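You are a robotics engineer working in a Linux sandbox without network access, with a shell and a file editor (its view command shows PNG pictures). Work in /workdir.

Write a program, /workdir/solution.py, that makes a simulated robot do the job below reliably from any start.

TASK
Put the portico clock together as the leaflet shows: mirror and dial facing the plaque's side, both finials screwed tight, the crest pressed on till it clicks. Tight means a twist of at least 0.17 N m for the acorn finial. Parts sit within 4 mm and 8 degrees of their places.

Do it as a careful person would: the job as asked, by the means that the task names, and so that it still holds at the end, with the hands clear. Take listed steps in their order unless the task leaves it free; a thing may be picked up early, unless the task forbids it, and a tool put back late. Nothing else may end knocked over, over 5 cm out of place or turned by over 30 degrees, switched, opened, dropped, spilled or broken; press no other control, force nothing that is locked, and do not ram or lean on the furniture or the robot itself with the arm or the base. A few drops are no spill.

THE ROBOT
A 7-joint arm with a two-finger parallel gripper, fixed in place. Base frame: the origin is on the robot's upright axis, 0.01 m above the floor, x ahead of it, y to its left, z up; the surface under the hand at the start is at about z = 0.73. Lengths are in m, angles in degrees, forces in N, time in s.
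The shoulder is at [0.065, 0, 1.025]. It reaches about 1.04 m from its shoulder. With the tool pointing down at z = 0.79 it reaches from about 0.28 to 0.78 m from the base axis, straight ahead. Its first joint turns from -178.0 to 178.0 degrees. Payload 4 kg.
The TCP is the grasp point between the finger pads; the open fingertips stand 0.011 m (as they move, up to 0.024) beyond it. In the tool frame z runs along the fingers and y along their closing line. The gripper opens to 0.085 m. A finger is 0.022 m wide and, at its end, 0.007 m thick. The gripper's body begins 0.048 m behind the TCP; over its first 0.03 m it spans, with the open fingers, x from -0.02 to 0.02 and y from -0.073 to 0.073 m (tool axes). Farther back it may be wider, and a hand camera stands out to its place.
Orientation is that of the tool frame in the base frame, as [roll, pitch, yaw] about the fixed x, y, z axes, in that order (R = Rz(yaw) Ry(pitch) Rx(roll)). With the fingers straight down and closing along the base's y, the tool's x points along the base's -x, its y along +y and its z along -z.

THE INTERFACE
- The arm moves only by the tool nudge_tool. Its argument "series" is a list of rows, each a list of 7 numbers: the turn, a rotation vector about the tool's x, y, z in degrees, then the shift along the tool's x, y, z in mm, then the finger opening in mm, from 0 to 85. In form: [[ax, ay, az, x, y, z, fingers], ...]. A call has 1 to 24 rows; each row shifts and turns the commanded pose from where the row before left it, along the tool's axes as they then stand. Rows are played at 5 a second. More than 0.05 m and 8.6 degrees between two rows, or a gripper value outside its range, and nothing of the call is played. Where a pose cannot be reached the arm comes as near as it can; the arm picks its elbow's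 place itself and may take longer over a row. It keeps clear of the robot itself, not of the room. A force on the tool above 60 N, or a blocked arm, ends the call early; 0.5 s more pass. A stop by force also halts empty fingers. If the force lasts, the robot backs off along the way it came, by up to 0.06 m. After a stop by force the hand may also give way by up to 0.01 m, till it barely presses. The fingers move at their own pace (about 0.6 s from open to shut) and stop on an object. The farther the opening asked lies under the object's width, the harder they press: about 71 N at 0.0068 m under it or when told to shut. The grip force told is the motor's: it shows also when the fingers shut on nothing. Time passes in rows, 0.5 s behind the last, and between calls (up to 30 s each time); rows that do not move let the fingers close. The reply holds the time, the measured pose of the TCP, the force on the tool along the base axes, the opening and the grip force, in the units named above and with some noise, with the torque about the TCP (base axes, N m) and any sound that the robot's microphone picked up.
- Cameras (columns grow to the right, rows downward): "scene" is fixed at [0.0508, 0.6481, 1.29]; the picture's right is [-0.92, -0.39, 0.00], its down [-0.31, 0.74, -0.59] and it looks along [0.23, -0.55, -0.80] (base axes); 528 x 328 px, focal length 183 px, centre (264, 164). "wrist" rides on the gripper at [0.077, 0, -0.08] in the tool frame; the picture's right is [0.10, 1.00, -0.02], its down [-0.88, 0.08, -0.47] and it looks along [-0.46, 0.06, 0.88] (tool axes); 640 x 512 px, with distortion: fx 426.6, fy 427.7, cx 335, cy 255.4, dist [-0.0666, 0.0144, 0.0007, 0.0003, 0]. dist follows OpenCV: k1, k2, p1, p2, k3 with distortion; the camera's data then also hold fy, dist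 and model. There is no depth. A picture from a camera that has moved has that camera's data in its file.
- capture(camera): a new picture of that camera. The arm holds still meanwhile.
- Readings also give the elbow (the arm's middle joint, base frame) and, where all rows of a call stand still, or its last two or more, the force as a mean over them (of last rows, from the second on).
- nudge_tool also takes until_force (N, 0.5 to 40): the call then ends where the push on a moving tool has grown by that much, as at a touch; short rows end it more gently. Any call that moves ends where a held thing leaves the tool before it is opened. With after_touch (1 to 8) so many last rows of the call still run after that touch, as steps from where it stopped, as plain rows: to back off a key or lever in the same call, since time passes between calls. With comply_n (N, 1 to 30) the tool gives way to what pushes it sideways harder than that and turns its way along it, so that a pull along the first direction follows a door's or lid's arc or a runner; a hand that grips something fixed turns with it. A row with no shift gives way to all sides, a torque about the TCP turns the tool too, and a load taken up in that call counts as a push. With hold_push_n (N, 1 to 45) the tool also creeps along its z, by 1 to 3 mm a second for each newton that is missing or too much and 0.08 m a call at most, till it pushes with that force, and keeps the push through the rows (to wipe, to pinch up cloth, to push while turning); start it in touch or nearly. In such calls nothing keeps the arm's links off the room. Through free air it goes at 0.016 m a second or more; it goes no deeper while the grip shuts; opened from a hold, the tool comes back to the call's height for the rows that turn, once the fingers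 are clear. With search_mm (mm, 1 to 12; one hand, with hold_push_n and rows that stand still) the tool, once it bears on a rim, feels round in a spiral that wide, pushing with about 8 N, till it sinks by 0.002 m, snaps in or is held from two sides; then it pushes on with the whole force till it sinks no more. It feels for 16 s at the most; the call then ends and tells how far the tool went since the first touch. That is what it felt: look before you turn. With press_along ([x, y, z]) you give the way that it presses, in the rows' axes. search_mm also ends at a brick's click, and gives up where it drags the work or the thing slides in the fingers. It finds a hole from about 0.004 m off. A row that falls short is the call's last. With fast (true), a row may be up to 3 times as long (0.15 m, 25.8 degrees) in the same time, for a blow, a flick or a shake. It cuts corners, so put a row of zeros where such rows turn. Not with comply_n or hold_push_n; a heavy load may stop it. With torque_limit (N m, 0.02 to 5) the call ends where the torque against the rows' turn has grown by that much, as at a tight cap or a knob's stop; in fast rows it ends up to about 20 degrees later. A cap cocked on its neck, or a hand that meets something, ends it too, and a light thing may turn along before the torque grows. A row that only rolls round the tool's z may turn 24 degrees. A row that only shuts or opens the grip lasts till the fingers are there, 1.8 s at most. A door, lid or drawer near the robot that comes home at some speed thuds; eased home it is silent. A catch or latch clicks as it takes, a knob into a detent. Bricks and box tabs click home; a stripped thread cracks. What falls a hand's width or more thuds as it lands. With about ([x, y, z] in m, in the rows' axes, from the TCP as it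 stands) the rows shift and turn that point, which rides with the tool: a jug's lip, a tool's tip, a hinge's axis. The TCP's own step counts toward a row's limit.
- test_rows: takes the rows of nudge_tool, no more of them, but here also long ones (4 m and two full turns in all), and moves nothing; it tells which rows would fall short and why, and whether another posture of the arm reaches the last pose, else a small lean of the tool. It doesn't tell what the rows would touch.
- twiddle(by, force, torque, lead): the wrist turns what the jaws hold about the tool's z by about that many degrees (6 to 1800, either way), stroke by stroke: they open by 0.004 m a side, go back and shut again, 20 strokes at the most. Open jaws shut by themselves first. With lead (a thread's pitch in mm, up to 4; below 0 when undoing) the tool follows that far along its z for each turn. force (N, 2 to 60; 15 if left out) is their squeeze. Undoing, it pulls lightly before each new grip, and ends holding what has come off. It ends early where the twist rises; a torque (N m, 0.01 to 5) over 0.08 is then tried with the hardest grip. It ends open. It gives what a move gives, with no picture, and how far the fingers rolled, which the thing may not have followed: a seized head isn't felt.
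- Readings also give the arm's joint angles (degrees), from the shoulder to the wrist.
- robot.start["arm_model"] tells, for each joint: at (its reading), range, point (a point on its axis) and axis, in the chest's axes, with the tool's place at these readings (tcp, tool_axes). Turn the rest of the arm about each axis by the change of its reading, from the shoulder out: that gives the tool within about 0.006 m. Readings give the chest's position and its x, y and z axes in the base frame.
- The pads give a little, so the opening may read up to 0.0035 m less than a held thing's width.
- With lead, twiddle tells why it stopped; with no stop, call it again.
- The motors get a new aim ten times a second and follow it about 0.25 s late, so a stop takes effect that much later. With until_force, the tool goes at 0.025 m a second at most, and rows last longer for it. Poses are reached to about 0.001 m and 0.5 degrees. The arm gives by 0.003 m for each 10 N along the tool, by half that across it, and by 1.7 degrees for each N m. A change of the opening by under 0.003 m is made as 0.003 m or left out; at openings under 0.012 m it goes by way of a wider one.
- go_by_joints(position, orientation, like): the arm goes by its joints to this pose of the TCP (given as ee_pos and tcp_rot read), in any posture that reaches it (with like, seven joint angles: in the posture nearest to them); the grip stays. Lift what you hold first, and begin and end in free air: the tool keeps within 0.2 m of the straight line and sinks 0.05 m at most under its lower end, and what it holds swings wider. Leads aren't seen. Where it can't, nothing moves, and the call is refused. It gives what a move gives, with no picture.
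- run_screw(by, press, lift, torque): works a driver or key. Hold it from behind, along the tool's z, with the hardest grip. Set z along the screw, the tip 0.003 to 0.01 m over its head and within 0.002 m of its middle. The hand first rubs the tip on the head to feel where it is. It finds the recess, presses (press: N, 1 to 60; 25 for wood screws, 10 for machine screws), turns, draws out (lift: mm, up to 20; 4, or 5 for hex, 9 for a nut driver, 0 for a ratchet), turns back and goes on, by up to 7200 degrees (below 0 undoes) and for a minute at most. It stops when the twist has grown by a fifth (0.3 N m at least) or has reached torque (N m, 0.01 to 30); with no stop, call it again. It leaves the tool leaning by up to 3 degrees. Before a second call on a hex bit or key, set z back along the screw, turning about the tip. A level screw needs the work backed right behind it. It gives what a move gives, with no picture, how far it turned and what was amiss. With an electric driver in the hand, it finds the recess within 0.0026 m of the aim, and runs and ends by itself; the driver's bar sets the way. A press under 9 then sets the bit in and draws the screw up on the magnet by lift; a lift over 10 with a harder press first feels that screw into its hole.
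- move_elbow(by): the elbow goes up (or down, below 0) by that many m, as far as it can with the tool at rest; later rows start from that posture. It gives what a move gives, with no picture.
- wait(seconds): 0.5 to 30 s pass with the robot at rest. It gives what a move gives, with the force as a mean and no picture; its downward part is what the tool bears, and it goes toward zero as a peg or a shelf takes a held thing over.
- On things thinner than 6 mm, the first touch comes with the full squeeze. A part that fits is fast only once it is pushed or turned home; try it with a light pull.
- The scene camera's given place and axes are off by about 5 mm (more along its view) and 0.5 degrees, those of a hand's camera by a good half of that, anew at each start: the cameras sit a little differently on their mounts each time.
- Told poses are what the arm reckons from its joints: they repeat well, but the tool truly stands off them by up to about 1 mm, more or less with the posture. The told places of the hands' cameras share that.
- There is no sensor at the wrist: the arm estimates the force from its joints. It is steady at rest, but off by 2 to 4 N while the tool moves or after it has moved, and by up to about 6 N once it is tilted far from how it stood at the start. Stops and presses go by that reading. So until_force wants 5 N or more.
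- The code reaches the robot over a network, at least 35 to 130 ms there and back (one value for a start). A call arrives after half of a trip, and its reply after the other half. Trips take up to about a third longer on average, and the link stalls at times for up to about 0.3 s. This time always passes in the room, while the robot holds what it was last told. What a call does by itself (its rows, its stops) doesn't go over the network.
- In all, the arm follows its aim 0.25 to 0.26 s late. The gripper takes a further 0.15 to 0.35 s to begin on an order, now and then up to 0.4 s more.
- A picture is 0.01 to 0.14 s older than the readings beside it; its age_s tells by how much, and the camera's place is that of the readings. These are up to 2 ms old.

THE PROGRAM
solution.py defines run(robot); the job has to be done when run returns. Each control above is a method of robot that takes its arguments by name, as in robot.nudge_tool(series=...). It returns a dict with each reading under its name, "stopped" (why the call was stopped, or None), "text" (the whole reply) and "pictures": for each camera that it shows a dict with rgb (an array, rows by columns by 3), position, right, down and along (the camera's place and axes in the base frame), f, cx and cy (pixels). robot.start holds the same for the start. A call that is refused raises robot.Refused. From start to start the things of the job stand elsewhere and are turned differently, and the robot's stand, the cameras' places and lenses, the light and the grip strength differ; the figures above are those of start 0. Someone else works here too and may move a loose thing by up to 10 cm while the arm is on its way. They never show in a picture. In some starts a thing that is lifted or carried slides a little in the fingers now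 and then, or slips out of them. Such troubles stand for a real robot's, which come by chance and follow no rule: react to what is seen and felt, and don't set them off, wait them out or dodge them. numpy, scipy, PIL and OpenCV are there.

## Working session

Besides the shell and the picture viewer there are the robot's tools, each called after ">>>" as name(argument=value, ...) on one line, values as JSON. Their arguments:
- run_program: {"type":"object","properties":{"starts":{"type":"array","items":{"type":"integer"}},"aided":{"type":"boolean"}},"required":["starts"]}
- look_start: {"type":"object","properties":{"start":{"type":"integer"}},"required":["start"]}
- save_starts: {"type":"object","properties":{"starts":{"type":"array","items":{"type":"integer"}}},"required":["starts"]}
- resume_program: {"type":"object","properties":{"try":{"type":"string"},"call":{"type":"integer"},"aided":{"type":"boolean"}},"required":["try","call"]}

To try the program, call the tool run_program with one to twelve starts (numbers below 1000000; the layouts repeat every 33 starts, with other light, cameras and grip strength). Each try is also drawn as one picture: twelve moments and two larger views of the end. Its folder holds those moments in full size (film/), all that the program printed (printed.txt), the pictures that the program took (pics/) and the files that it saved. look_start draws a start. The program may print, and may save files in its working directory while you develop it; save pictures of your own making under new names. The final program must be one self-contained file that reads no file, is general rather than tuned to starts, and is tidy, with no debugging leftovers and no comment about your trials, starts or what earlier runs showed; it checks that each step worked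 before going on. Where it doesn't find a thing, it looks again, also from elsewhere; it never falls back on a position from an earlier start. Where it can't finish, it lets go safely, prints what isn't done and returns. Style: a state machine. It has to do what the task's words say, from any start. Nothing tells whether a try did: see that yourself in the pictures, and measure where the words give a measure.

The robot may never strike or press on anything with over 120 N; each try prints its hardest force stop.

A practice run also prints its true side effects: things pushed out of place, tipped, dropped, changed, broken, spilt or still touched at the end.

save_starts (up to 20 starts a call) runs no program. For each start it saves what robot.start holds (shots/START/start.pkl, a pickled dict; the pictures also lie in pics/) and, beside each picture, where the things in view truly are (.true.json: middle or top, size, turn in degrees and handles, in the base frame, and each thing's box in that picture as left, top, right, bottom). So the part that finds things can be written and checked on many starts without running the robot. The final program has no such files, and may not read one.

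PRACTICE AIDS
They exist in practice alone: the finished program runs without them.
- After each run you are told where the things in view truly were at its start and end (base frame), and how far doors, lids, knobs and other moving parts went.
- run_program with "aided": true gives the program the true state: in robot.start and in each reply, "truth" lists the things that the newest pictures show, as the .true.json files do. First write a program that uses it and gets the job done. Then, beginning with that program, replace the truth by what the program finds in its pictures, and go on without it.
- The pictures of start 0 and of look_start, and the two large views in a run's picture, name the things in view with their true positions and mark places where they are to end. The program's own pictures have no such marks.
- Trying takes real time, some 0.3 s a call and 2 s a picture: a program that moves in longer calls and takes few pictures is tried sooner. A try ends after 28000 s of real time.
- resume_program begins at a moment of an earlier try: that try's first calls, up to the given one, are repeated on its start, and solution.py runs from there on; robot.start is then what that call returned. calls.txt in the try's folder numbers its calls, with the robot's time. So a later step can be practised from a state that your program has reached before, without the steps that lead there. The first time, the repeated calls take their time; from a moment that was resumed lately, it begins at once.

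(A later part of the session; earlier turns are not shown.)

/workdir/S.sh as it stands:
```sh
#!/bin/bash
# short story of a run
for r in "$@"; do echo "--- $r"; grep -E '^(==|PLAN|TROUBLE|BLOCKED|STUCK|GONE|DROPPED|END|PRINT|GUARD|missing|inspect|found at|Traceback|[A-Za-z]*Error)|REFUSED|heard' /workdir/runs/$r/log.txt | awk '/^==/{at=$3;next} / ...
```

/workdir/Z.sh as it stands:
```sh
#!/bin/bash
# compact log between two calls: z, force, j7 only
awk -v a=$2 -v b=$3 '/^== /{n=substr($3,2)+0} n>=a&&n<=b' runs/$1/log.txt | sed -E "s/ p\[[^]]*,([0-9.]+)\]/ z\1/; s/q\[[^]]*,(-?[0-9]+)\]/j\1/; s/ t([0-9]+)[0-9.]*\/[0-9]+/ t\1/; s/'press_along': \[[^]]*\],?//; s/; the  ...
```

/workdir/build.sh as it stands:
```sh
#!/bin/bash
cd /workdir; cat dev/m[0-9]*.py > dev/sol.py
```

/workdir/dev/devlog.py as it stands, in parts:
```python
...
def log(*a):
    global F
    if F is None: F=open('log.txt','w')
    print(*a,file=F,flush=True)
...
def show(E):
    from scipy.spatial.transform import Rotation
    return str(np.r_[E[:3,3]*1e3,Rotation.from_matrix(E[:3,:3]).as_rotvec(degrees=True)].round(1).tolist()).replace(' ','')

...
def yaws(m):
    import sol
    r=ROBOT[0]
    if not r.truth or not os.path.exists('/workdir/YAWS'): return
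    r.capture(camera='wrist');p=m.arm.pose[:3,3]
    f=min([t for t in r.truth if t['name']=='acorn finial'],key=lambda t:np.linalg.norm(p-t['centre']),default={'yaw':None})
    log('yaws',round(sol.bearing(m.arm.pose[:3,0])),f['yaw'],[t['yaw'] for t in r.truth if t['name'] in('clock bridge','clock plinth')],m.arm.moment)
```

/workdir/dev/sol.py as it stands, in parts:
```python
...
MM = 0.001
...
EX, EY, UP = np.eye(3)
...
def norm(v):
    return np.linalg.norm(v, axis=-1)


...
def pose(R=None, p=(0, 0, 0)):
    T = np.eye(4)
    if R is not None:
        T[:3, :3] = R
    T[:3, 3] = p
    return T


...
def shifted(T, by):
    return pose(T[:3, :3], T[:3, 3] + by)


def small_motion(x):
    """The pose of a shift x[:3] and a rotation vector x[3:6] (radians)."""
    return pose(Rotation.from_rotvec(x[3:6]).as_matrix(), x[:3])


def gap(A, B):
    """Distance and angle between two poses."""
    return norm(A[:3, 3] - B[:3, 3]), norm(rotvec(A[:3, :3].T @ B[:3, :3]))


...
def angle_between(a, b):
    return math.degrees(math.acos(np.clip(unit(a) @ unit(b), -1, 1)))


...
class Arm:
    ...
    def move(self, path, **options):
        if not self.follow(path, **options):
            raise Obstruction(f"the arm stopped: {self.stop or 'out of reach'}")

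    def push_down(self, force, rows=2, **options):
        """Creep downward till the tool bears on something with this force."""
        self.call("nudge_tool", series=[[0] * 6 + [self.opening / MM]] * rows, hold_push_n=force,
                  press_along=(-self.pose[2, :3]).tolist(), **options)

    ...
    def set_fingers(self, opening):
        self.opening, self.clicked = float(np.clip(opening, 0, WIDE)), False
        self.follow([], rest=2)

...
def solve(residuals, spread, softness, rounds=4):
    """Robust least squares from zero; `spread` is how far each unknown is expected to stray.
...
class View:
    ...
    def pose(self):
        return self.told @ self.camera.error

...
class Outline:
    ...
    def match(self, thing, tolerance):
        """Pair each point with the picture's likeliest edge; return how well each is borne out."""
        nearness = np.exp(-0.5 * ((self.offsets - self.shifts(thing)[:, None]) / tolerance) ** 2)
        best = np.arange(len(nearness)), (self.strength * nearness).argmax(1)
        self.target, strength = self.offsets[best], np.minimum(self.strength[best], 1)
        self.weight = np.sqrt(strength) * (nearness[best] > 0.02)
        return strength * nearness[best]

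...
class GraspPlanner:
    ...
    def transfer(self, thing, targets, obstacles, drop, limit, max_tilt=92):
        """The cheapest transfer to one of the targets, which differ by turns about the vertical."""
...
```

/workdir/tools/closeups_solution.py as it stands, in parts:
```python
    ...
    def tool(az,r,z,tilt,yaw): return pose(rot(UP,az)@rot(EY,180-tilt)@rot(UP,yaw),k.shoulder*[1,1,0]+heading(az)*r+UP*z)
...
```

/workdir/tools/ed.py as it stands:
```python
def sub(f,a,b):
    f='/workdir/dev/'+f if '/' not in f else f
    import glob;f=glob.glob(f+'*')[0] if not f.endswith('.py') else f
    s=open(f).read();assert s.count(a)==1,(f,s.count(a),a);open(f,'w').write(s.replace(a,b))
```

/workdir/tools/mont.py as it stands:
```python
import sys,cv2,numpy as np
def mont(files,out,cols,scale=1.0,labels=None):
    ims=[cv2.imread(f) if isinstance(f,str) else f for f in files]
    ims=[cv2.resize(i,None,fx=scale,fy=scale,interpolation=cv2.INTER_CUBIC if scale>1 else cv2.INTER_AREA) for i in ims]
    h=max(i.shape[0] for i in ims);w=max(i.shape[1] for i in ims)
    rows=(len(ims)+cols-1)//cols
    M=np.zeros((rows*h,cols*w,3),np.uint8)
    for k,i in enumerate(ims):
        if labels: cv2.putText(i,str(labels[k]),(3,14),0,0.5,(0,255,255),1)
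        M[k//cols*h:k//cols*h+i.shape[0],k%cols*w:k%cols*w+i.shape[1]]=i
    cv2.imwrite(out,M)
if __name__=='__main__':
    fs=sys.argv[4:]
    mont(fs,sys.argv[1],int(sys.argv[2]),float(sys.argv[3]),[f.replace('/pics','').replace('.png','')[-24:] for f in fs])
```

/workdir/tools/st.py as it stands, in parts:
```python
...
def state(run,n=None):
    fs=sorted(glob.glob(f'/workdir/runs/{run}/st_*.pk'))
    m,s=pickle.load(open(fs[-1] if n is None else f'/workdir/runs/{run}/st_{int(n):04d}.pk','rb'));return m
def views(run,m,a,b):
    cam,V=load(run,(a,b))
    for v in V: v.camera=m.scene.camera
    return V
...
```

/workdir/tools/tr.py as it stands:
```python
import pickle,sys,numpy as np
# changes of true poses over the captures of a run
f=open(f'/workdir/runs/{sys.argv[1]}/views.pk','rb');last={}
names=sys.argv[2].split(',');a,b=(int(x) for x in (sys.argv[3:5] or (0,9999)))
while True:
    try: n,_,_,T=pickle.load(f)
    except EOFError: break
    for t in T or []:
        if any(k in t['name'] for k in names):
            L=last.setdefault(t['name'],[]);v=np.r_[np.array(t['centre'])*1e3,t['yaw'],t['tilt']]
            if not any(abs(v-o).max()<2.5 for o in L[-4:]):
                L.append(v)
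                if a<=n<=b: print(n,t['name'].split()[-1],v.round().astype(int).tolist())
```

```bash
cd /workdir && awk '/^== /{n=substr($3,2)+0} n>=382&&n<=445' runs/024_start147/log.txt | grep -v capture | sed -E "s/q\[[^]]*,(-?[0-9]+)\]/j\1/; s/ t([0-9]+)[0-9.]*\/[0-9]+/ t\1/; s/'press_along': \[[^]]*\],?//; s/; the commanded pose is now the measured one//; s/'hold_push_n'/push/" | cut -c1-170; cd tools; python tr.py 024_start147 plinth,bridge,finial 378 446 | cut -c1-150 | head -50
```

```text
== SCREW @382 cpu132 rss336
  #383 twidd {'by': 900,'torque': 0.07,'lead': 1.25} t992 p[0.2558,0.4932,0.9203] F[0.98,0.97,0.26] M0.12 w32.4/0 j-162 fingers rolled: 900.0 | strokes: 6
screwed to 3.4 False
  #384 twidd {'by': 900,'torque': 0.07,'lead': 1.25} t1052 p[0.2546,0.4951,0.9168] F[-0.18,1.41,-0.28] M0.07 w32.4/0 j-176 fingers rolled: 740.0 | strokes: 5
screwed to -0.1 False
  #385 twidd {'by': 900,'torque': 0.07,'lead': 1.25} t1103 p[0.2536,0.4953,0.9141] F[0.35,0.68,-1.08] M0.08 w32.8/0 j-83 fingers rolled: 476.0 | strokes: 5 | stopped: the
screwed to -2.8 True
== TIGHTEN @385 cpu132 rss336
  #386 nudge2  t1104 p[0.2535,0.4954,0.9143] F[-0.2,0.9,-0.6] M0.06 w32.8/0 j-83 
  #387 nudge2  t1106 p[0.2535,0.4953,0.9142] F[-0.24,0.9,-0.21] M0.02 w22.0/46 j-83 
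  #388 nudge4 {push: 20,} t1107 p[0.2535,0.4955,0.9142] F[-1.34,-2.63,15.61] M0.07 w22.0/45 j-83 
yaws -20 -61.0 [39.0, 38.0] 0.07
  #390 nudge3 {push: 20} t1108 p[0.2538,0.4965,0.914] F[-2.6,-3.1,21.1] M0.14 w22.0/46 j-87 
yaws -24 -64.0 [39.0, 38.0] 0.14
  #392 nudge3 {push: 20} t1110 p[0.2538,0.4965,0.9139] F[-1.9,-3.7,21.2] M0.16 w22.0/46 j-91 
yaws -29 -69.0 [39.0, 38.0] 0.16
  #394 nudge3 {push: 20} t1111 p[0.2538,0.4966,0.9138] F[-1.5,-2.3,19.2] M0.15 w22.0/46 j-94 
yaws -33 -73.0 [39.0, 38.0] 0.15
  #396 nudge3 {push: 20} t1112 p[0.2538,0.4967,0.9138] F[-1.8,-2.8,19.8] M0.2 w22.0/46 j-98 
yaws -38 -78.0 [39.0, 38.0] 0.2
  #398 nudge3 {push: 20} t1113 p[0.2538,0.4968,0.9136] F[-2.2,-3.0,21.4] M0.19 w22.0/46 j-102 
yaws -42 -81.0 [39.0, 38.0] 0.19
  #400 nudge3 {push: 20} t1115 p[0.2538,0.4969,0.9135] F[-2.7,-2.6,20.2] M0.24 w22.0/46 j-106 
yaws -46 -85.0 [39.0, 38.0] 0.24
  #402 nudge3 {push: 20} t1116 p[0.2541,0.4971,0.9129] F[-1.8,-1.7,18.0] M0.27 w22.0/46 j-110 
yaws -51 -86.0 [39.0, 38.0] 0.27
  #404 nudge3 {push: 20} t1117 p[0.2541,0.4972,0.9124] F[-0.9,-2.9,17.5] M0.15 w21.6/46 j-114 
yaws -56 -86.0 [39.0, 38.0] 0.15
  #406 nudge3 {push: 20} t1119 p[0.2539,0.4973,0.912] F[-1.6,-2.4,19.5] M0.19 w21.6/46 j-118 
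yaws -60 -87.0 [39.0, 38.0] 0.19
  #408 nudge3 {push: 20} t1120 p[0.2541,0.4978,0.9118] F[-1.0,-1.6,20.0] M0.32 w21.6/46 j-122 
yaws -64 -89.0 [38.0, 38.0] 0.32
twists [0.06 0.02 0.07] [0.09 0.11 0.1  0.15 0.14 0.19 0.22 0.1  0.14 0.27] False
  #410 nudge4 {push: 2,} t1121 p[0.2539,0.4972,0.9118] F[0.77,2.8,5.66] M0.21 w21.6/46 j-122 
== SCREW @410 cpu132 rss336
== RELEASE @410 cpu132 rss336
  #411 nudge2  t1123 p[0.2539,0.4971,0.9117] F[0.41,1.09,0.38] M0.03 w36.0/0 j-122 
  #412 nudge4  t1124 p[0.2531,0.4949,0.9602] F[-0.5,1.4,-1.0] M-0.06 w36.0/0 j-123 
== CHECK @412 cpu132 rss336
  #413 nudge3  t1126 p[0.2422,0.5171,1.0278] F[0.4,0.4,-0.9] M0.05 w36.0/0 j-115 
  #415 nudge24  t1131 p[0.2153,0.4323,0.9983] F[0.3,-0.2,-0.4] M0.16 w36.0/0 j-24 
  #416 nudge6  t1133 p[0.1916,0.4373,1.0015] F[0.7,-1.4,-0.9] M0.39 w36.0/0 j-1 
  #418 nudge24  t1139 p[0.2028,0.3594,0.9365] F[0.5,0.0,-0.6] M0.18 w36.0/0 j-48 
  #419 nudge21  t1143 p[0.2992,0.4438,1.0154] F[-0.8,1.9,0.1] M0.25 w36.0/0 j-92 
clock 0.55 [1.7,1.9,0.0,0.0,0.0,-2.5]
inspect [0.3,-0.1,0.0,0.1,-0.3,-12.8] 0.66
TROUBLE CHECK the finial isn't fast yet
== RECOVER @420 cpu133 rss336
  #421 nudge11 {'until_force': 15} t1147 p[0.299,0.4429,1.0655] F[-0.6,1.0,0.3] M0.21 w36.0/0 j-99 
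== CHOOSE @421 cpu133 rss336
PLAN finial ('finial', True, 0, 22, [2.4, 0.3, 0.0, 0.9, 0.9])
== PICK @421 cpu134 rss336
  #422 nudge8  t1150 p[0.2536,0.4966,0.9662] F[-0.5,0.6,-0.9] M0.07 w36.0/0 j-137 
standoff [ 0.6 -0.3 -0.2] 0.81
  #424 nudge9 {'until_force': 10} t1152 p[0.2537,0.4963,0.924] F[-0.8,0.8,0.6] M0.06 w36.0/0 j-136 
  #425 nudge4 {'until_force': 8} t1154 p[0.2548,0.4959,0.9166] F[-0.6,0.7,0.2] M0.06 w36.0/0 j-137 
  #426 nudge2  t1155 p[0.2548,0.4958,0.9168] F[-0.75,0.5,0.27] M-0.09 w22.0/46 j-137 
load planar [-0.1 -0.5 -0.1] 0.63
grip 21.7 22.0 46.1 [0.2,0.3,-0.4,0.2,0.2,0.2] 0.68
   truth finial [0.2, -0.6, -0.5] tilt 0.2 0 yaw 114.8 -89.0 
== SCREW @427 cpu134 rss336
  #428 twidd {'by': 900,'torque': 0.07,'lead': 1.25} t1166 p[0.2541,0.4961,0.9168] F[-0.43,0.88,-0.58] M0.08 w32.8/0 j-138 fingers rolled: 2.0 | strokes: 2 | stopped: the
screwed to 0.3 True
== TIGHTEN @428 cpu134 rss336
  #429 nudge10  t1169 p[0.254,0.4961,0.9171] F[-0.4,1.3,-0.9] M0.14 w32.8/0 j-81 
  #430 nudge2  t1170 p[0.2542,0.4962,0.917] F[-1.09,1.39,-1.2] M0.19 w21.6/47 j-81 
  #431 nudge4 {push: 20,} t1172 p[0.2544,0.497,0.9169] F[-2.62,-3.47,15.0] M0.14 w21.6/46 j-81 
yaws -17 -92.0 [28.0, 28.0] 0.14
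  #433 nudge3 {push: 20} t1173 p[0.2544,0.4979,0.9167] F[-0.8,-3.3,20.0] M0.37 w21.6/46 j-85 
yaws -20 -95.0 [28.0, 27.0] 0.37
  #435 nudge3 {push: 20} t1174 p[0.2544,0.4984,0.9167] F[-2.5,-1.9,21.4] M0.5 w21.6/46 j-88 
yaws -25 -99.0 [28.0, 27.0] 0.5
  #437 nudge3 {push: 20} t1175 p[0.2544,0.4991,0.9165] F[-1.3,-0.2,19.8] M0.54 w21.6/46 j-92 
yaws -29 -102.0 [27.0, 27.0] 0.54
  #439 nudge3 {push: 20} t1177 p[0.2544,0.4991,0.9161] F[-1.6,0.1,17.6] M0.6 w22.0/46 j-96 
yaws -34 -103.0 [27.0, 27.0] 0.6
twists [0.14 0.19 0.14] [0.21 0.34 0.38 0.44] True
  #441 nudge4 {push: 2,} t1178 p[0.2543,0.4981,0.9161] F[-0.67,2.96,5.9] M0.39 w22.0/46 j-97 
== RELEASE @441 cpu134 rss336
  #442 nudge2  t1180 p[0.2542,0.4976,0.916] F[-0.41,1.16,-0.2] M0.23 w35.2/0 j-97 
  #443 nudge4  t1182 p[0.2543,0.4968,0.9643] F[-1.1,2.1,-1.0] M-0.02 w35.2/0 j-98 
== CHECK @443 cpu134 rss336
clock 0.16 [0.8,1.5,-0.0,0.0,0.0,0.5]
  #445 nudge3  t1183 p[0.2284,0.512,1.0271] F[-0.2,1.4,-0.5] M0.09 w35.2/0 j-90 
  #447 nudge22  t1188 p[0.1787,0.4387,0.9901] F[1.4,0.2,-0.7] M0.29 w35.2/0 j-34 
  REFUSED go_by_joints it found no way there; nothing moved
  REFUSED go_by_joints it found no way there; nothing moved
  REFUSED go_by_joints it found no way there; nothing moved
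  #448 go_by  t1189 p[0.1789,0.4389,0.9903] F[1.5,0.2,-1.0] M0.29 w35.2/0 j-34 
  REFUSED go_by_joints it found no way there; nothing moved
  REFUSED go_by_joints it found no way there; nothing moved
  REFUSED go_by_joints it found no way there; nothing moved
  #449 nudge1  t1190 p[0.1787,0.4407,0.9931] F[0.8,-0.1,-0.9] M0.31 w35.2/0 j-34 
  #451 nudge24  t1196 p[0.1949,0.3631,0.9332] F[0.4,1.7,-0.2] M0.02 w35.2/0 j-66 
  #452 nudge21  t1201 p[0.2978,0.4505,1.017] F[-1.7,2.7,0.3] M0.28 w35.2/0 j-95 
clock 0.19 [0.5,0.6,-0.0,0.0,0.0,-0.8]
  #454 nudge12  t1205 p[0.2746,0.4618,1.0956] F[-0.3,2.5,-0.2] M0.03 w35.2/0 j-88 
  #456 nudge24  t1210 p[0.1728,0.4722,1.0356] F[0.7,-0.3,-1.4] M0.21 w35.2/0 j-25 
  #457 nudge8  t1212 p[0.134,0.4902,1.0386] F[-0.5,-0.4,0.9] M0.29 w35.2/0 j-2 
  #459 nudge24  t1218 p[0.308,0.3891,1.0029] F[-2.1,1.6,0.2] M0.19 w35.2/0 j-51 
  #460 nudge5  t1220 p[0.3905,0.3851,1.0448] F[-1.8,1.6,-1.3] M0.27 w35.2/0 j-63 
clock 0.58 [-0.9,-11.7,0.0,0.0,0.0,-11.1]
inspect [-0.1,-0.1,-0.6,-0.2,-1.0,-9.3] 0.64
   truth finial [-1.3, -0.2, -0.8] tilt 0.0 0 yaw -107.9 -103.0 
379 finial [258, 488, 926, -97, 1]
389 plinth [310, 540, 820, 39, 0]
389 bridge [310, 540, 889, 38, 0]
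389 finial [255, 495, 905, -61, 0]
389 finial [364, 584, 905, 75, 0]
391 finial [255, 496, 905, -64, 0]
393 finial [255, 496, 905, -69, 0]
395 finial [255, 496, 905, -73, 0]
397 finial [255, 497, 905, -78, 0]
397 finial [365, 585, 905, 75, 0]
399 finial [255, 497, 905, -81, 0]
401 finial [255, 497, 905, -85, 0]
409 finial [255, 497, 905, -89, 0]
432 plinth [317, 531, 820, 28, 0]
432 bridge [317, 531, 889, 28, 0]
432 finial [255, 497, 905, -92, 0]
432 finial [379, 564, 905, 65, 0]
434 finial [255, 498, 905, -95, 0]
436 finial [255, 499, 905, -99, 0]
438 finial [255, 499, 905, -102, 0]
```

```bash
cd /workdir/tools && cat ed.py && python - <<'E'
from ed import sub
sub('m70','''        arm, twists = self.arm, []
        back = 65 * (arm.joints[6] < arm.kinematics.low[6] + 60)
        arm.move([arm.aim @ pose(rot(UP, turn)) for turn in (-back - 8, -back)])
        idle = [arm.moment]
        arm.set_fingers(self.transfer.grasp.width - SQUEEZE)
        idle.append(arm.moment)
        arm.push_down(STEADYING_PUSH, rows=4)
        idle.append(arm.moment)
        yaws(self)  #DEV
        while len(twists) < 4 or (len(twists) < 10 and np.mean(twists[-3:]) < TIGHTENING):
            arm.move([arm.aim @ pose(rot(UP, turn)) for turn in (1.5, 3, 4.5)], hold_push_n=STEADYING_PUSH)
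            twists.append(arm.moment - np.mean(idle))
            yaws(self)  #DEV
        self.fastened = np.mean(twists[-3:]) >= TIGHTENING or np.mean(twists[-6:]) >= TIGHT
''','''        arm, twists, twist = self.arm, [], 0
        back = 85 * (arm.joints[6] < arm.kinematics.low[6] + 80)
        start = shifted(arm.aim, (1.5 * MM - self.height) * UP)
        arm.move([start @ pose(rot(UP, turn)) for turn in (-back - 8, -back)])
        idle = [arm.moment]
        arm.set_fingers(self.transfer.grasp.width - SQUEEZE)
        idle.append(arm.moment)
        push = min(STEADYING_PUSH, arm.grip_force / 3)
        arm.push_down(push, rows=4)
        idle.append(arm.moment)
        yaws(self)  #DEV
        while twist < TIGHTENING and len(twists) < 15 and self.height > -2.5 * MM:
            arm.move([arm.aim @ pose(rot(UP, turn)) for turn in (1.5, 3, 4.5)], hold_push_n=push)
            twists.append(arm.moment - np.mean(idle))
            twist = sum(sorted(twists)[-3:]) / 3
            yaws(self)  #DEV
        self.fastened = twist >= TIGHT
''')
sub('m70','TIGHT, TIGHTENING = 0.22, 0.3 ','TIGHT, TIGHTENING = 0.25, 0.32 ')
sub('m12','''        self.width = reply["grip_width"]
''','''        self.width, self.grip_force = reply["grip_width"], reply["grasp_force"]
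''')
E
cd /workdir; ./S.sh 024_start154 | cut -c1-200; ./Z.sh 024_start154 0 140 150 | grep -v '^  #' | head -70
```

```text
def sub(f,a,b):
    f='/workdir/dev/'+f if '/' not in f else f
    import glob;f=glob.glob(f+'*')[0] if not f.endswith('.py') else f
    s=open(f).read();assert s.count(a)==1,(f,s.count(a),a);open(f,'w').write(s.replace(a,b))
--- 024_start154
  @0 missing [] holders 2
 urn<plinth,0,> urn mirror
  @110 DROPPED
  @110 TROUBLE CARRY the part slipped out of the fingers
 I0.65 base S4.8 S4.8 I0.57
  @148 TROUBLE CHECK the base doesnt sit in its place
 base B F S4.3 S4.1 I0.59
  @185 TROUBLE CHECK the base doesnt sit in its place
 base B F S4.4 S4.4 I0.57
  @226 TROUBLE CHECK the base doesnt sit in its place
 base S3.8 S3.8 I0.69
  @265 TROUBLE CHECK the base doesnt sit in its place
 base B F S4.0 S4.0 I0.54
  @298 TROUBLE CHECK the base doesnt sit in its place
  @316 missing [] holders 2
 base
  @361 TROUBLE PICK the base isnt where it was seen
 base base<base,180,> R@386 base base<base,180,> R@412 base B F S122.3 S122.1 I0.45
  @447 TROUBLE CHECK the base doesnt sit in its place
 base
  @464 TROUBLE PICK the base isnt where it was seen
 base
  @482 TROUBLE CARRY the hand has no room at the parts place as it holds it now
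  @486 TROUBLE CARRY no clear way leads there
  @495 TROUBLE CARRY no clear way leads there
  @497 TROUBLE CARRY no clear way leads there
  @499 TROUBLE CARRY no clear way leads there
  @499 PRINT Not done: base, base, column, column, capital, capital, bridge, finial, finial, drum, crest
  @499 END 11 left; calls 504 sim 1365.4 real 2080 cpu 359 rss 344
== SURVEY @0
missing [] holders 2
== CHOOSE @56
PLAN urn ('plinth', False, 0, 20, [3.4, 5.0, 5.0, 1.4, 1.4])
== PICK @56
standoff [-0.1 -1.6  1. ] 0.38
load planar [-0.5  1.3 -0.4] 0.44
grip 20.2 19.6 74.7 [0.2,-0.3,-1.3,-0.0,0.1,-0.2] 0.55
   truth plinth [0.3, -0.7, -1.1] tilt 0.2 0 yaw 60.9 61.0 
== SLIDE @62
== FIND_CLOCK @65
clock 0.53 [-1.5,-0.9,0.0,0.0,0.0,-0.1]
   truth plinth [1.0, 0.5, -2.2] tilt 0.0 0 yaw 69.3 69.0 
== CHOOSE @73
PLAN urn ('urn', True, 0, 26, [0.5, 0.0, 0.0, 0.0, 0.0])
   truth urn [1.4, 0.5, -3.5] tilt 0.0 0 yaw -3.8 -179.0 
== CHOOSE @79
PLAN urn ('urn', True, 0, 26, [0.5, 0.0, 0.0, 0.0, 0.0])
== PICK @79
standoff [-0.6 -1.1  0.6] 0.72
load planar [-0.4  1.1 -0.3] 0.56
grip 26.1 26.0 68.5 [0.3,-0.2,-0.1,-0.2,0.3,0.1] 0.74
   truth urn [1.9, -1.0, -2.8] tilt 0.2 0 yaw -3.9 -179.0 
== LIFT @86
== CARRY @87
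slip 0.1 0.77 | [0.3,0.1,0.5,-0.1,0.2,0.0] 0.78 was 0.74
   truth urn [-0.6, -1.2, -2.5] tilt 0.1 0 yaw -65.6 120.0 
clock 0.54 [-1.1,0.6,-0.0,0.0,0.0,0.4]
   truth plinth [0.1, -0.3, -2.2] tilt 0.0 0 yaw 69.7 69.0 
== INSERT @91
entered -6.7 aside 0.4
seated at 0.8
== RELEASE @95
== CHECK @97
clock 0.59 [-0.2,0.4,0.0,0.0,0.0,-0.3]
glimpse [0.2,-0.2,0.0,0.0,-0.0,2.9] 0.63
   truth urn [-0.9, -0.5, -2.8] tilt 0.0 0 yaw -65.7 120.0 
== CHOOSE @98
PLAN mirror ('mirror', True, 0, 6, [0.0, 0.0, 0.0, 0.0, 0.0])
   truth mirror [-0.4, 1.4, -3.1] tilt 0.0 0 yaw 133.1 133.0 
== CHOOSE @103
PLAN mirror ('mirror', True, 0, 6, [0.0, 0.0, 0.0, 0.0, 0.0])
== PICK @103
standoff [-1.1  0.5  0.5] 0.72
load planar [-0.1  1.1 -0. ] 0.51
grip 5.9 6.0 72.6 [0.2,-0.3,0.1,0.2,-0.3,0.0] 0.51
   truth mirror [-0.8, 1.9, -3.1] tilt 0.3 0 yaw 132.9 133.0 
== LIFT @109
== CARRY @110
DROPPED
TROUBLE CARRY the part slipped out of the fingers
== RECOVER @112
== RELEASE @113
== CHECK @115
clock 0.51 [1.6,-0.5,0.0,0.0,0.0,0.3]
inspect [0.5,-1.1,2.6,-2.4,-0.2,-0.3] 0.65
   truth mirror [1.1, 0.2, -3.3] tilt 0.0 2 yaw 69.7 69.0 
== CHOOSE @122
PLAN base ('base', True, 0, 35, [5.3, 40.0, 40.0, 0.2, 2.3])
   truth base [2.6, -1.5, -2.9] tilt 0.0 0 yaw 4.1 -113.0 
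== CHOOSE @127
PLAN base ('base', True, 0, 35, [5.3, 40.0, 40.0, 0.3, 2.3])
== PICK @127
standoff [0.4 0.  0.7] 0.72
load planar [-0.9  0.5 -0.6] 0.43
grip 34.9 33.2 69.4 [0.3,0.2,-1.2,0.0,0.3,0.0] 0.68
   truth base [2.5, -1.0, -1.1] tilt 0.0 0 yaw 6.0 -112.0 
== LIFT @133
== CARRY @134
slip -0.0 0.61 | [0.2,0.4,-0.1,-0.0,0.0,0.0] 0.62 was 0.68
```

```bash
cd /workdir && cat dev/m30*.py dev/m34*.py; cat tools/st.py tools/off.py
```

```text
# ------------------------------------------------------------------------------------------------
# The wrist camera
# ------------------------------------------------------------------------------------------------
def told_pose(picture):
    u, _, vt = np.linalg.svd(np.array([picture["right"], picture["down"], picture["along"]]).T)
    return pose(u @ vt, picture["position"])


def solve(residuals, spread, softness, rounds=4):
    """Robust least squares from zero; `spread` is how far each unknown is expected to stray.

    Returns the unknowns and their covariance."""
    spread = np.asarray(spread, float)
    x, free = np.zeros(len(spread)), np.flatnonzero(spread)
    covariance = np.zeros((len(x), len(x)))
    for _ in range(rounds):
        r = residuals(x)
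        J = np.array([(residuals(x + step) - r) / 1e-6 for step in np.eye(len(x))[free] * 1e-6])
        weighted = J / (1 + (r / softness) ** 2) ** 2
        inverse = np.linalg.inv(weighted @ J.T + np.diag(spread[free] ** -2))
        x[free] -= inverse @ (weighted @ r + x[free] / spread[free] ** 2)
        covariance[np.ix_(free, free)] = inverse
    return x, covariance


class Camera:
    """The lens, and how the camera truly sits on the hand."""

    def __init__(self, picture, tool):
        self.focal = np.array([picture["f"], picture.get("fy", picture["f"])])
        self.centre = np.array([picture["cx"], picture["cy"]]) - 0.5
        self.dist = np.array(picture.get("dist", np.zeros(5)), float)
        self.size = np.array(picture["rgb"].shape[1::-1])
        self.told_mount = inv(tool) @ told_pose(picture)
        self.error = np.eye(4)

    @property
    def mount(self):
        return self.told_mount @ self.error

    def pixels(self, points):
        """Pixels of points given in the camera's axes."""
        x, y = np.moveaxis(points[..., :2] / np.maximum(points[..., 2:], 0.01), -1, 0)
        k1, k2, p1, p2, k3 = self.dist
        r2 = np.minimum(x * x + y * y, 2)
        radial = 1 + r2 * (k1 + r2 * (k2 + r2 * k3))
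        return np.stack([x * radial + 2 * p1 * x * y + p2 * (r2 + 2 * x * x),
                         y * radial + 2 * p2 * x * y + p1 * (r2 + 2 * y * y)], -1) * self.focal + self.centre

    def rays(self, pixels):
        plane = cv2.undistortPoints(((pixels - self.centre) / self.focal)[:, None], np.eye(3), self.dist)
        return unit(np.c_[plane[:, 0], np.ones(len(plane))])

    def shows(self, pixels, margin=3):
        return ((pixels > margin) & (pixels < self.size - 1 - margin)).all(-1)

    def calibrate(self, views):
        """Find the mount's error from features that two pictures share."""
        pairs = []
        for a, b in itertools.combinations(views, 2):
            (rays_a, looks_a), (rays_b, looks_b) = a.features, b.features
            if min(len(rays_a), len(rays_b)) < 2 or gap(a.told, b.told)[0] < 0.03:
                continue
            unlike = 1 - looks_a @ looks_b.T
            best, (first, second) = unlike.argmin(1), np.partition(unlike, 1, axis=1)[:, :2].T
            sure = (unlike.argmin(0)[best] == np.arange(len(best))) & (first < np.minimum(0.15, 0.65 * second))
            pairs += [((a.told, b.told), (rays_a[i], rays_b[best[i]])) for i in np.flatnonzero(sure)[:60]]
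        if len(pairs) < 30:
            return
        told, rays = (np.array(column) for column in zip(*pairs))

        def misses(x):
            T = told @ (self.error @ small_motion(x))
            sight = np.einsum("nkij,nkj->nki", T[..., :3, :3], rays)
            normal = np.cross(sight, np.diff(T[..., :3, 3], axis=1))
            return self.focal[0] * (normal[:, 0] * sight[:, 1]).sum(1) / norm(norm(normal))

        for softness in (8, 3, 1.5, 0.8):
            self.error = self.error @ small_motion(solve(misses, [3 * MM] * 3 + [0.006] * 3, softness)[0])


class View:
    """A picture of the wrist camera, with the state of the hand."""

    def __init__(self, picture, camera, opening):
        self.camera, self.opening = camera, opening
        self.rgb = np.asarray(picture["rgb"], np.uint8)
        self.told = told_pose(picture)
        self.tool = self.told @ inv(camera.told_mount)
        self.fingers = Shape(*hand_shape(opening).solids[:6])
        self.held = []  # the part in the fingers, if it is only in the way of the view

    @property
    def pose(self):
        return self.told @ self.camera.error

    @property
    def eye(self):
        return self.pose[:3, 3]

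    def project(self, points):
        return self.camera.pixels(apply(inv(self.pose), points))

    def mask(self, hulls):
        mask = np.zeros(self.rgb.shape[:2], np.uint8)
        for hull in hulls:
            cv2.fillConvexPoly(mask, cv2.convexHull(self.project(hull).round().astype(np.int32)), 1)
        return mask

    def covered_by(self, things):
        ahead = [thing for thing in things if apply(inv(self.pose), thing.middle)[2] > thing.radius]
        return self.mask(thing.placed(thing.shape.hull) for thing in ahead) > 0

    def finger_mask(self):
        hulls = [apply(self.tool, list(itertools.product(*zip(block.low, block.high)))) for block in self.fingers.solids]
        hulls += [part.placed(part.shape.hull) for part in self.held]
        return cv2.dilate(self.mask(hulls), np.ones((21, 21), np.uint8)) > 0

    def features(self):
        grey = cv2.cvtColor(self.rgb, cv2.COLOR_RGB2GRAY)
        spots, looks = cv2.SIFT_create(1200, contrastThreshold=0.015).detectAndCompute(
            grey, np.uint8(~self.finger_mask))
        if not spots:
            return np.zeros((0, 3)), np.zeros((0, 128))
        order = np.argsort([-spot.response for spot in spots])
        pixels = np.array([spot.pt for spot in spots])[order] - 0.25
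        return self.camera.rays(pixels), unit(looks[order]).astype(np.float32)


def sample(image, pixels):
    """The image's values at pixels given as a two-dimensional array of (column, row)."""
    return cv2.remap(image, pixels.astype(np.float32), None, cv2.INTER_LINEAR,
                     borderMode=cv2.BORDER_REPLICATE)


# ------------------------------------------------------------------------------------------------
# Fitting shapes to the edges in pictures
# ------------------------------------------------------------------------------------------------
def in_sight(points, view, others):
    """Which of the points the picture shows, past the fingers and the other things."""
    back = inv(view.tool)
    seen = view.camera.shows(view.project(points))
    seen &= ~view.fingers.hides(apply(back, points), apply(back, view.eye))
    for other in [*others, *view.held]:
        seen &= ~other.hides(points, view.eye)
    return seen


class Outline:
    """A thing's edges in one view, and the picture's edges found across them."""

    def __init__(self, thing, view, others, reach):
        self.view = view
        per_pixel = norm(view.eye - thing.middle) / view.camera.focal[0]
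        points, directions = thing.shape.edges(thing.local(view.eye), 4 * per_pixel)
        seen = in_sight(thing.placed(points), view, others)
        self.points, directions = points[seen], directions[seen]
        self.pixels = view.project(thing.placed(self.points))
        along = unit(view.project(thing.placed(self.points + 0.1 * MM * directions)) - self.pixels)
        self.normals = along[:, ::-1] * [1, -1]
        if seen.any():
            self.find_edges(along, reach)

    def find_edges(self, along, reach):
        steps = np.arange(-reach - 2, reach + 3.0)
        lines = self.pixels[:, None] + steps[:, None] * self.normals[:, None]
        image = np.float32(self.view.rgb)
        profile = np.mean([sample(image, lines + t * along[:, None]) for t in (-1.5, -0.5, 0.5, 1.5)], 0)
        change = norm(profile[:, 2:] - profile[:, :-2])
        before, here, after = change[:, :-2], change[:, 1:-1], change[:, 2:]
        self.offsets = steps[2:-2] + 0.5 * (before - after) / np.minimum(before - 2 * here + after, -1e-3)
        contrast = here / (norm(profile[:, 2:-2]) + 60)
        self.strength = np.clip((contrast - 0.03) / 0.12, 0, 1.5) * ((here >= before) & (here > after))

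    def shifts(self, thing):
        return ((self.view.project(thing.placed(self.points)) - self.pixels) * self.normals).sum(1)

    def match(self, thing, tolerance):
        """Pair each point with the picture's likeliest edge; return how well each is borne out."""
        nearness = np.exp(-0.5 * ((self.offsets - self.shifts(thing)[:, None]) / tolerance) ** 2)
        best = np.arange(len(nearness)), (self.strength * nearness).argmax(1)
        self.target, strength = self.offsets[best], np.minimum(self.strength[best], 1)
        self.weight = np.sqrt(strength) * (nearness[best] > 0.02)
        return strength * nearness[best]

    def misses(self, thing):
        return (self.shifts(thing) - self.target) * self.weight


def outlines(thing, views, others, reach):
    found = [Outline(thing, view, others, reach) for view in views]
    return [outline for outline in found if len(outline.points)]


def varied(thing, x, axes=np.eye(3)):
    """The thing shifted by x[:3], turned by x[3:6] about its middle and grown by x[6]."""
    pivot = pose(axes, thing.middle)
    return replace(thing, pose=pivot @ small_motion(x) @ inv(pivot) @ thing.pose, scale=thing.scale * (1 + x[6]))


def fit(thing, views, others, spread, reach=8, axes=np.eye(3)):
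    """Move the thing till its edges lie on the pictures'; also tell which share of them does."""
    found = []
    for span in (reach, reach // 2, 3) if reach > 7 else (reach, 3):
        found = outlines(thing, views, others, span)
        if not found:
            return thing, 0.0
        for tolerance in (span / 2, span / 3, span / 4):
            for outline in found:
                outline.match(thing, tolerance)

            def misses(x, start=thing):
                moved = varied(start, x, axes)
                return np.concatenate([outline.misses(moved) for outline in found])

            thing = varied(thing, solve(misses, spread, 1.5 * tolerance, rounds=2)[0], axes)
    return thing, float(np.concatenate([outline.match(thing, 0.8) for outline in found]).mean())


def refit(thing, view, others, shift, turn=0):
    """Correct a resting thing's place by one picture, which tells nothing along the line of sight."""
    fitted, support = fit(thing, [view], others, [shift, shift, 0, 0, 0, turn, 0])
    sight = unit(thing.middle - view.eye)
    return fitted.moved(pose(None, (thing.middle - fitted.middle) @ sight * sight)), support


from off import *
import time
def state(run,n=None):
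    fs=sorted(glob.glob(f'/workdir/runs/{run}/st_*.pk'))
    m,s=pickle.load(open(fs[-1] if n is None else f'/workdir/runs/{run}/st_{int(n):04d}.pk','rb'));return m
def views(run,m,a,b):
    cam,V=load(run,(a,b))
    for v in V: v.camera=m.scene.camera
    return V
def true_things(V,kind): return {tuple(t['centre']):t for v in V for t in v.truth or [] if SH.get(t['name'])==kind}
"""offline helpers"""
import sys,glob,pickle,re,os
sys.path[:0]=['/workdir/dev','/workdir/tools']
from sol import *
from mont import mont
np.set_printoptions(precision=2,suppress=True,linewidth=200)
SH={'clock plinth':'plinth','round column base':'base','alabaster column':'column','square capital':'capital','clock bridge':'bridge','clock mirror':'mirror','blue urn':'urn','clock drum':'drum','acorn finial':'finial','pine cone crest':'crest','mirror holder':'mirror holder','bridge rest':'bridge rest','movement holder':'movement holder','leaflet':'leaflet'}
def load(run,lazy=False):
    d=f'/workdir/runs/{run}';recs=[]
    with open(d+'/views.pk','rb') as f:
        while True:
            try: recs.append(pickle.load(f))
            except EOFError: break
    fs=sorted(glob.glob(d+'/pics/*_wrist.png'),key=lambda f:int(os.path.basename(f).split('_')[0]))[-len(recs):]
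    views=[];cam=None
    for (n,p,r,tr),f in zip(recs,fs):
        if lazy and not lazy[0]<=n<=lazy[1]: continue
        p['rgb']=cv2.imread(f)[...,::-1].copy()
        T=pose(Rotation.from_euler('xyz',r['tcp_rot'],degrees=True).as_matrix(),r['ee_pos'])
        cam=cam or Camera(p,T)
        v=View(p,cam,r['grip_width']);v.truth=tr;v.call=n;v.reading=r;v.file=f;views.append(v)
    return cam,views
def looks(run):
    out={};cur=None
    for l in open(f'/workdir/runs/{run}/log.txt'):
        if l.startswith('LOOK'): cur=SH.get(re.match(r'LOOK (.+?) \d',l)[1],'other')
        m=re.search(r'capture v(\d+)',l)
        if m: out.setdefault(cur,[]).append(int(m[1]))
    return out
def show(E): return np.r_[E[:3,3]*1e3,rotvec(E[:3,:3])]
def crop(v,things,size=420,centre=None,rad=None,gain=1.0,draw=True,others=()):
    c=things[0].middle if centre is None else centre; rad=rad or things[0].radius*1.15
    p=v.project(c); r=rad/apply(inv(v.pose),c)[2]*v.camera.focal[0]; k=size/2/r
    im=cv2.warpAffine(v.rgb[...,::-1],np.array([[k,0,size/2-k*p[0]],[0,k,size/2-k*p[1]]]),(size,size),flags=cv2.INTER_CUBIC)
    im=np.uint8(np.clip(255*(im/255.*gain)**0.8,0,255))
    for t in things if draw else ():
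        pts=t.placed(t.shape.edges(t.local(v.eye),rad/40)[0]);pts=pts[in_sight(pts,v,[o for o in [*things,*others] if o is not t])]
        for q in (v.project(pts)-p)*k+size/2:
            if 0<=q[0]<size-1 and 0<=q[1]<size-1: im[int(q[1]):int(q[1])+2,int(q[0]):int(q[0])+2]=(255,255,0)
    return im
```

```bash
cd /workdir && cat > tools/errs.py <<'E'
import re,sys,glob,numpy as np
from st import *
for d in sorted(sum([glob.glob('/workdir/runs/'+a+'_*') for a in sys.argv[1:]],[])):
    L=open(d+'/log.txt').read().split('\n');P=[];O=[];sup=[];seat=[];kind=None
    for i,l in enumerate(L):
        m=re.match(r'   truth (\w+) (\[.*?\])',l)
        if m:
            e=eval(m[2])
            if m[1]=='plinth': P.append(e)
            elif L[i+1].startswith('== CHOOSE') and not L[i-1].startswith(('glimpse','inspect')): O.append(e)
        if l.startswith('PLAN'): kind=l.split()[1]
        if l.startswith('seated at') and kind in('urn','mirror','base','column','capital','bridge','drum') and 'INSERT' in [x for x in L[:i] if x.startswith('==')][-1]: seat.append(kind[:2]+l.split()[2])
        if l.startswith('clock 0'): sup.append(float(l.split()[1]))
    try: m=state(os.path.basename(d));err=show(m.scene.camera.error).round(1);sc=m.scene.clock.scale
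    except Exception as e: err=sc=0
    print(d[-12:],'P',np.median(P,0).round(1),'O',np.median(O,0).round(1),'sup',np.median(sup[:6]).round(2),'err',err,round(sc,3),' '.join(seat[:6]))
E
cd tools && python errs.py 020 021 024
```

```text
020_start132 P [-0.2 -0.4 -0.4] O [-0.1 -0.3 -0.2] sup 0.55 err [-0.3  1.   5.1  0.3 -0.1 -0.1] 1.024 ur0.1 mi2.5 ba1.1 ba1.3 co1.2 co1.5
020_start133 P [ 0.7 -0.   0.2] O [ 0.5 -0.2  0.2] sup 0.66 err [-0.6  0.8 -3.  -0.1 -0.1 -0.2] 0.928 ur-0.9 mi15.6 mi-0.0 ba0.2 ba0.8 co0.4
020_start134 P [0.2 0.1 0.4] O [ 0.2 -0.   0.1] sup 0.68 err [-4.8 -0.5 -0.1 -0.1  0.1  0. ] 0.937 ur-0.2 mi-5.0 ba1.2 ba1.0 co1.1 co0.9
020_start135 P [-1.  -1.6  1.6] O [-0.9 -1.   1. ] sup 0.67 err [ 1.7  0.7 -0.5 -0.2 -0.1 -0. ] 0.922 ur-0.4 mi1.0 ba0.9 ba0.5 co0.6 co0.2
020_start141 P [-0.1  0.3  0. ] O [-0.6 -0.2 -1. ] sup 0.59 err [ 2.  -2.7  6.8  0.1 -0.1  0.1] 1.027 ur-0.7
020_start142 P [-0.4 -0.4  0.2] O [-0.7 -1.   0.5] sup 0.68 err [ 2.3  1.4  6.6  0.  -0.1 -0.3] 0.949 ur-0.3 mi-0.6 ba0.5 ba0.7 co0.9 co0.7
020_start144 P [ 0.3 -1.   0.5] O [-0.  -1.2  0.4] sup 0.64 err [-1.3  0.2 -1.4 -0.1 -0.2  0.2] 1.023 ur0.2 mi5.3 ba1.5 ba1.5 co1.8 co1.7
020_start146 P [0.8 0.2 0.4] O [ 0.6 -0.1 -0.2] sup 0.62 err [ 0.7 -1.   4.4 -0.5 -0.2 -0. ] 0.968 ur0.3 mi0.9 ba1.5 ba1.5 co1.6 co1.6
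021_start132 P [-0.2 -0.6  0.2] O [-0.1 -0.4  1. ] sup 0.56 err [-0.3  1.7  5.5  0.3 -0.1 -0.1] 1.021 ur-0.1 mi0.4 ba1.0 ba0.7 co1.4 co1.6
021_start134 P [ 0.1 -0.4  0.4] O [ 0.  -0.1  0.1] sup 0.69 err [-5.  -0.4  0.1 -0.1  0.1  0.1] 0.937 ur0.1 mi-0.4 ba1.1 ba0.9 co0.9 co0.8
021_start135 P [-0.8 -1.2  1.7] O [-0.9 -0.8  1. ] sup 0.68 err [ 1.7  0.9 -0.7 -0.2 -0.1 -0. ] 0.922 ur-0.9 mi0.8 ba0.9 ba0.2 co0.5 co0.4
021_start136 P [-0.1 -0.4 -1.6] O [-0.1 -0.  -1. ] sup 0.57 err [-0.2  2.4  1.5 -0.1  0.2  0. ] 1.043 ur0.3 mi1.3 ba1.4 ba1.1 co1.2 co0.8
021_start137 P [-0.5 -0.1  0.1] O [-0.1 -0.1  0.2] sup 0.65 err [ 1.8  1.  -4.4 -0.1 -0.1  0.1] 0.985 ur-0.3 mi0.6 ba1.1 ba1.5 co0.8 co0.7
021_start138 P [0.  0.4 0.4] O [0.1 0.3 0.7] sup 0.62 err [ 0.8 -2.2  1.  -0.  -0.1 -0.1] 1.01 ur0.0 mi-0.8 ba1.1 ba0.9 co1.0 co1.3
021_start139 P [-0.3 -0.1  0.4] O [-0.2  0.1 -0.1] sup 0.64 err [-2.3 -1.6 -1.9  0.2  0.2  0.1] 0.94 ur-0.3 mi0.7 ba1.1 ba0.8 co0.2 co0.5
021_start140 P [-0.2  0.6  0.5] O [-0.   0.5  0.8] sup 0.72 err [-1.1 -6.5  0.3 -0.2 -0.   0.1] 0.942 ur-0.3 mi0.6 ba-0.2 ba-0.3 co0.5 co0.8
021_start143 P [0.3 0.2 0.5] O [0.2 0.4 0.3] sup 0.7 err [ 0.8  1.9 -4.5  0.3  0.1 -0. ] 0.935 ur0.2 mi1.0 ba1.1 ba1.3 co1.1 co1.3
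024_start145 P [0.  0.7 1. ] O [-0.3  0.5  1. ] sup 0.64 err [ 0.7  1.7  5.3 -0.2  0.   0. ] 1.01 ur-0.0 mi-0.6 ba0.8 ba1.1 co1.1 co1.5
024_start147 P [-0.7 -0.6  1.5] O [-1.  -0.2  1.6] sup 0.66 err [-0.3  1.5  5.6 -0.2  0.  -0.2] 0.919 ur-0.6 mi1.3 ba0.6 ba-0.5 co0.8 co0.7
024_start148 P [-0.4  0.3  0. ] O [0.3 0.5 0.1] sup 0.67 err [-2.4 -0.3  2.2  0.1  0.1 -0.3] 0.958 ur-0.4 mi0.9 ba1.4 ba1.8 co1.5 co1.2
024_start149 P [-0.   0.  -0.6] O [-0.5  0.1 -1. ] sup 0.68 err [-0.8 -2.1 -5.4 -0.1 -0.2  0.1] 0.991 mi-0.1 ba1.6 ba1.4 co0.6 co2.7 ca0.7
024_start150 P [-0.4  0.4 -0.2] O [-0.3  0.1  1.6] sup 0.62 err [-2.1 -3.2 -3.5 -0.1  0.3  0.3] 0.926 ur0.0 mi4.7 ba1.4 ba91.1
024_start151 P [-0.4 -0.3  0.4] O [-0.2  0.1 -1. ] sup 0.62 err [-0.2 -1.5 -4.9 -0.2 -0.1  0.2] 1.021 
024_start152 P [0.6 0.  0.3] O [0.3 0.  0.1] sup 0.69 err [ 0.8 -1.8 -1.8  0.2  0.4  0.2] 0.95 ur-0.6 mi0.7 ba0.8 ba0.7 co0.5 co0.8
024_start153 P [ 0.3 -0.4  0.8] O [-0.3 -0.2  0. ] sup 0.54 err [ 0.4 -0.3 -1.3 -0.3 -0.   0.2] 0.957 ur1.1 mi7.6 ba1.0
024_start154 P [ 1.   1.9 -2.2] O [ 0.5  0.8 -2.9] sup 0.52 err [ 2.   0.6 -5.3  0.4  0.2 -0.2] 0.983 ur0.8 ba4.4 ba3.7 ba3.9 ba3.9 ba4.0
```

```bash
cd /workdir && ./build.sh && cat > tools/cal.py <<'E'
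from st import *
import sol
def survey_views(run):
    L=open(f'/workdir/runs/{run}/log.txt').read()
    n=int(re.findall(r'== \w+ @(\d+)',L)[1]);m=state(run,n);return m,views(run,m,0,n)
def pairs_of(views):
    pairs=[]
    for (i,a),(j,b) in itertools.combinations(enumerate(views), 2):
        (rays_a, looks_a), (rays_b, looks_b) = a.features, b.features
        if min(len(rays_a), len(rays_b)) < 2 or gap(a.told, b.told)[0] < 0.03: continue
        unlike = 1 - looks_a @ looks_b.T
        best, (first, second) = unlike.argmin(1), np.partition(unlike, 1, axis=1)[:, :2].T
        sure = (unlike.argmin(0)[best] == np.arange(len(best))) & (first < np.minimum(0.15, 0.65 * second))
        pairs += [((a.told, b.told), (rays_a[k], rays_b[best[k]]),(i,j)) for k in np.flatnonzero(sure)[:60]]
    return [np.array(c) for c in zip(*pairs)]
def miss(cam,told,rays,x=np.zeros(6)):
    T = told @ (cam.error @ small_motion(x))
    sight = np.einsum("nkij,nkj->nki", T[..., :3, :3], rays)
    normal = np.cross(sight, np.diff(T[..., :3, 3], axis=1))
    return cam.focal[0] * (normal[:, 0] * sight[:, 1]).sum(1) / norm(norm(normal))
if __name__=='__main__':
  for run in sys.argv[1:]:
    m,V=survey_views(run);cam=m.scene.camera
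    told,rays,ij=pairs_of(V);r=miss(cam,told,rays);good=abs(r)<1
    x,C=solve(lambda x:miss(cam,told,rays,x),[3*MM]*3+[.006]*3,.8,1)
    print(run,len(V),'pairs',len(r),'good',good.sum(),'with close',(good&(ij[:,1]>=18)).sum(),'third',(good&(ij[:,1]>=12)&(ij[:,1]<18)&(ij[:,0]<12)).sum(),'med',np.median(abs(r[abs(r)<2])).round(2),'sd',(np.sqrt(np.diag(C))*[1e3,1e3,1e3,57,57,57]).round(2),'leans',[round(angle_between(v.tool[:3,2],-UP)) for v in V[18:]])
E
cd tools && python cal.py 024_start154 024_start153 024_start147 021_start136 021_start135 021_start143
```

```text
024_start154 23 pairs 8391 good 1002 with close 452 third 108 med 0.74 sd [0.15 0.26 0.28 0.03 0.02 0.02] leans [0, 40, 40, 40, 0]
024_start153 23 pairs 6442 good 1370 with close 640 third 92 med 0.38 sd [0.18 0.27 0.26 0.03 0.02 0.02] leans [20, 40, 40, 0, 40]
024_start147 23 pairs 8359 good 2392 with close 1376 third 139 med 0.4 sd [0.14 0.14 0.18 0.01 0.02 0.01] leans [0, 40, 40, 0, 40]
021_start136 23 pairs 8735 good 2523 with close 1159 third 356 med 0.27 sd [0.11 0.19 0.17 0.02 0.01 0.01] leans [0, 40, 40, 0, 40]
021_start135 23 pairs 8848 good 2054 with close 1192 third 110 med 0.27 sd [0.14 0.2  0.22 0.02 0.02 0.01] leans [0, 40, 20, 20, 40]
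021_start143 23 pairs 8859 good 2132 with close 950 third 209 med 0.28 sd [0.16 0.21 0.21 0.02 0.02 0.01] leans [0, 40, 40, 20, 40]
```

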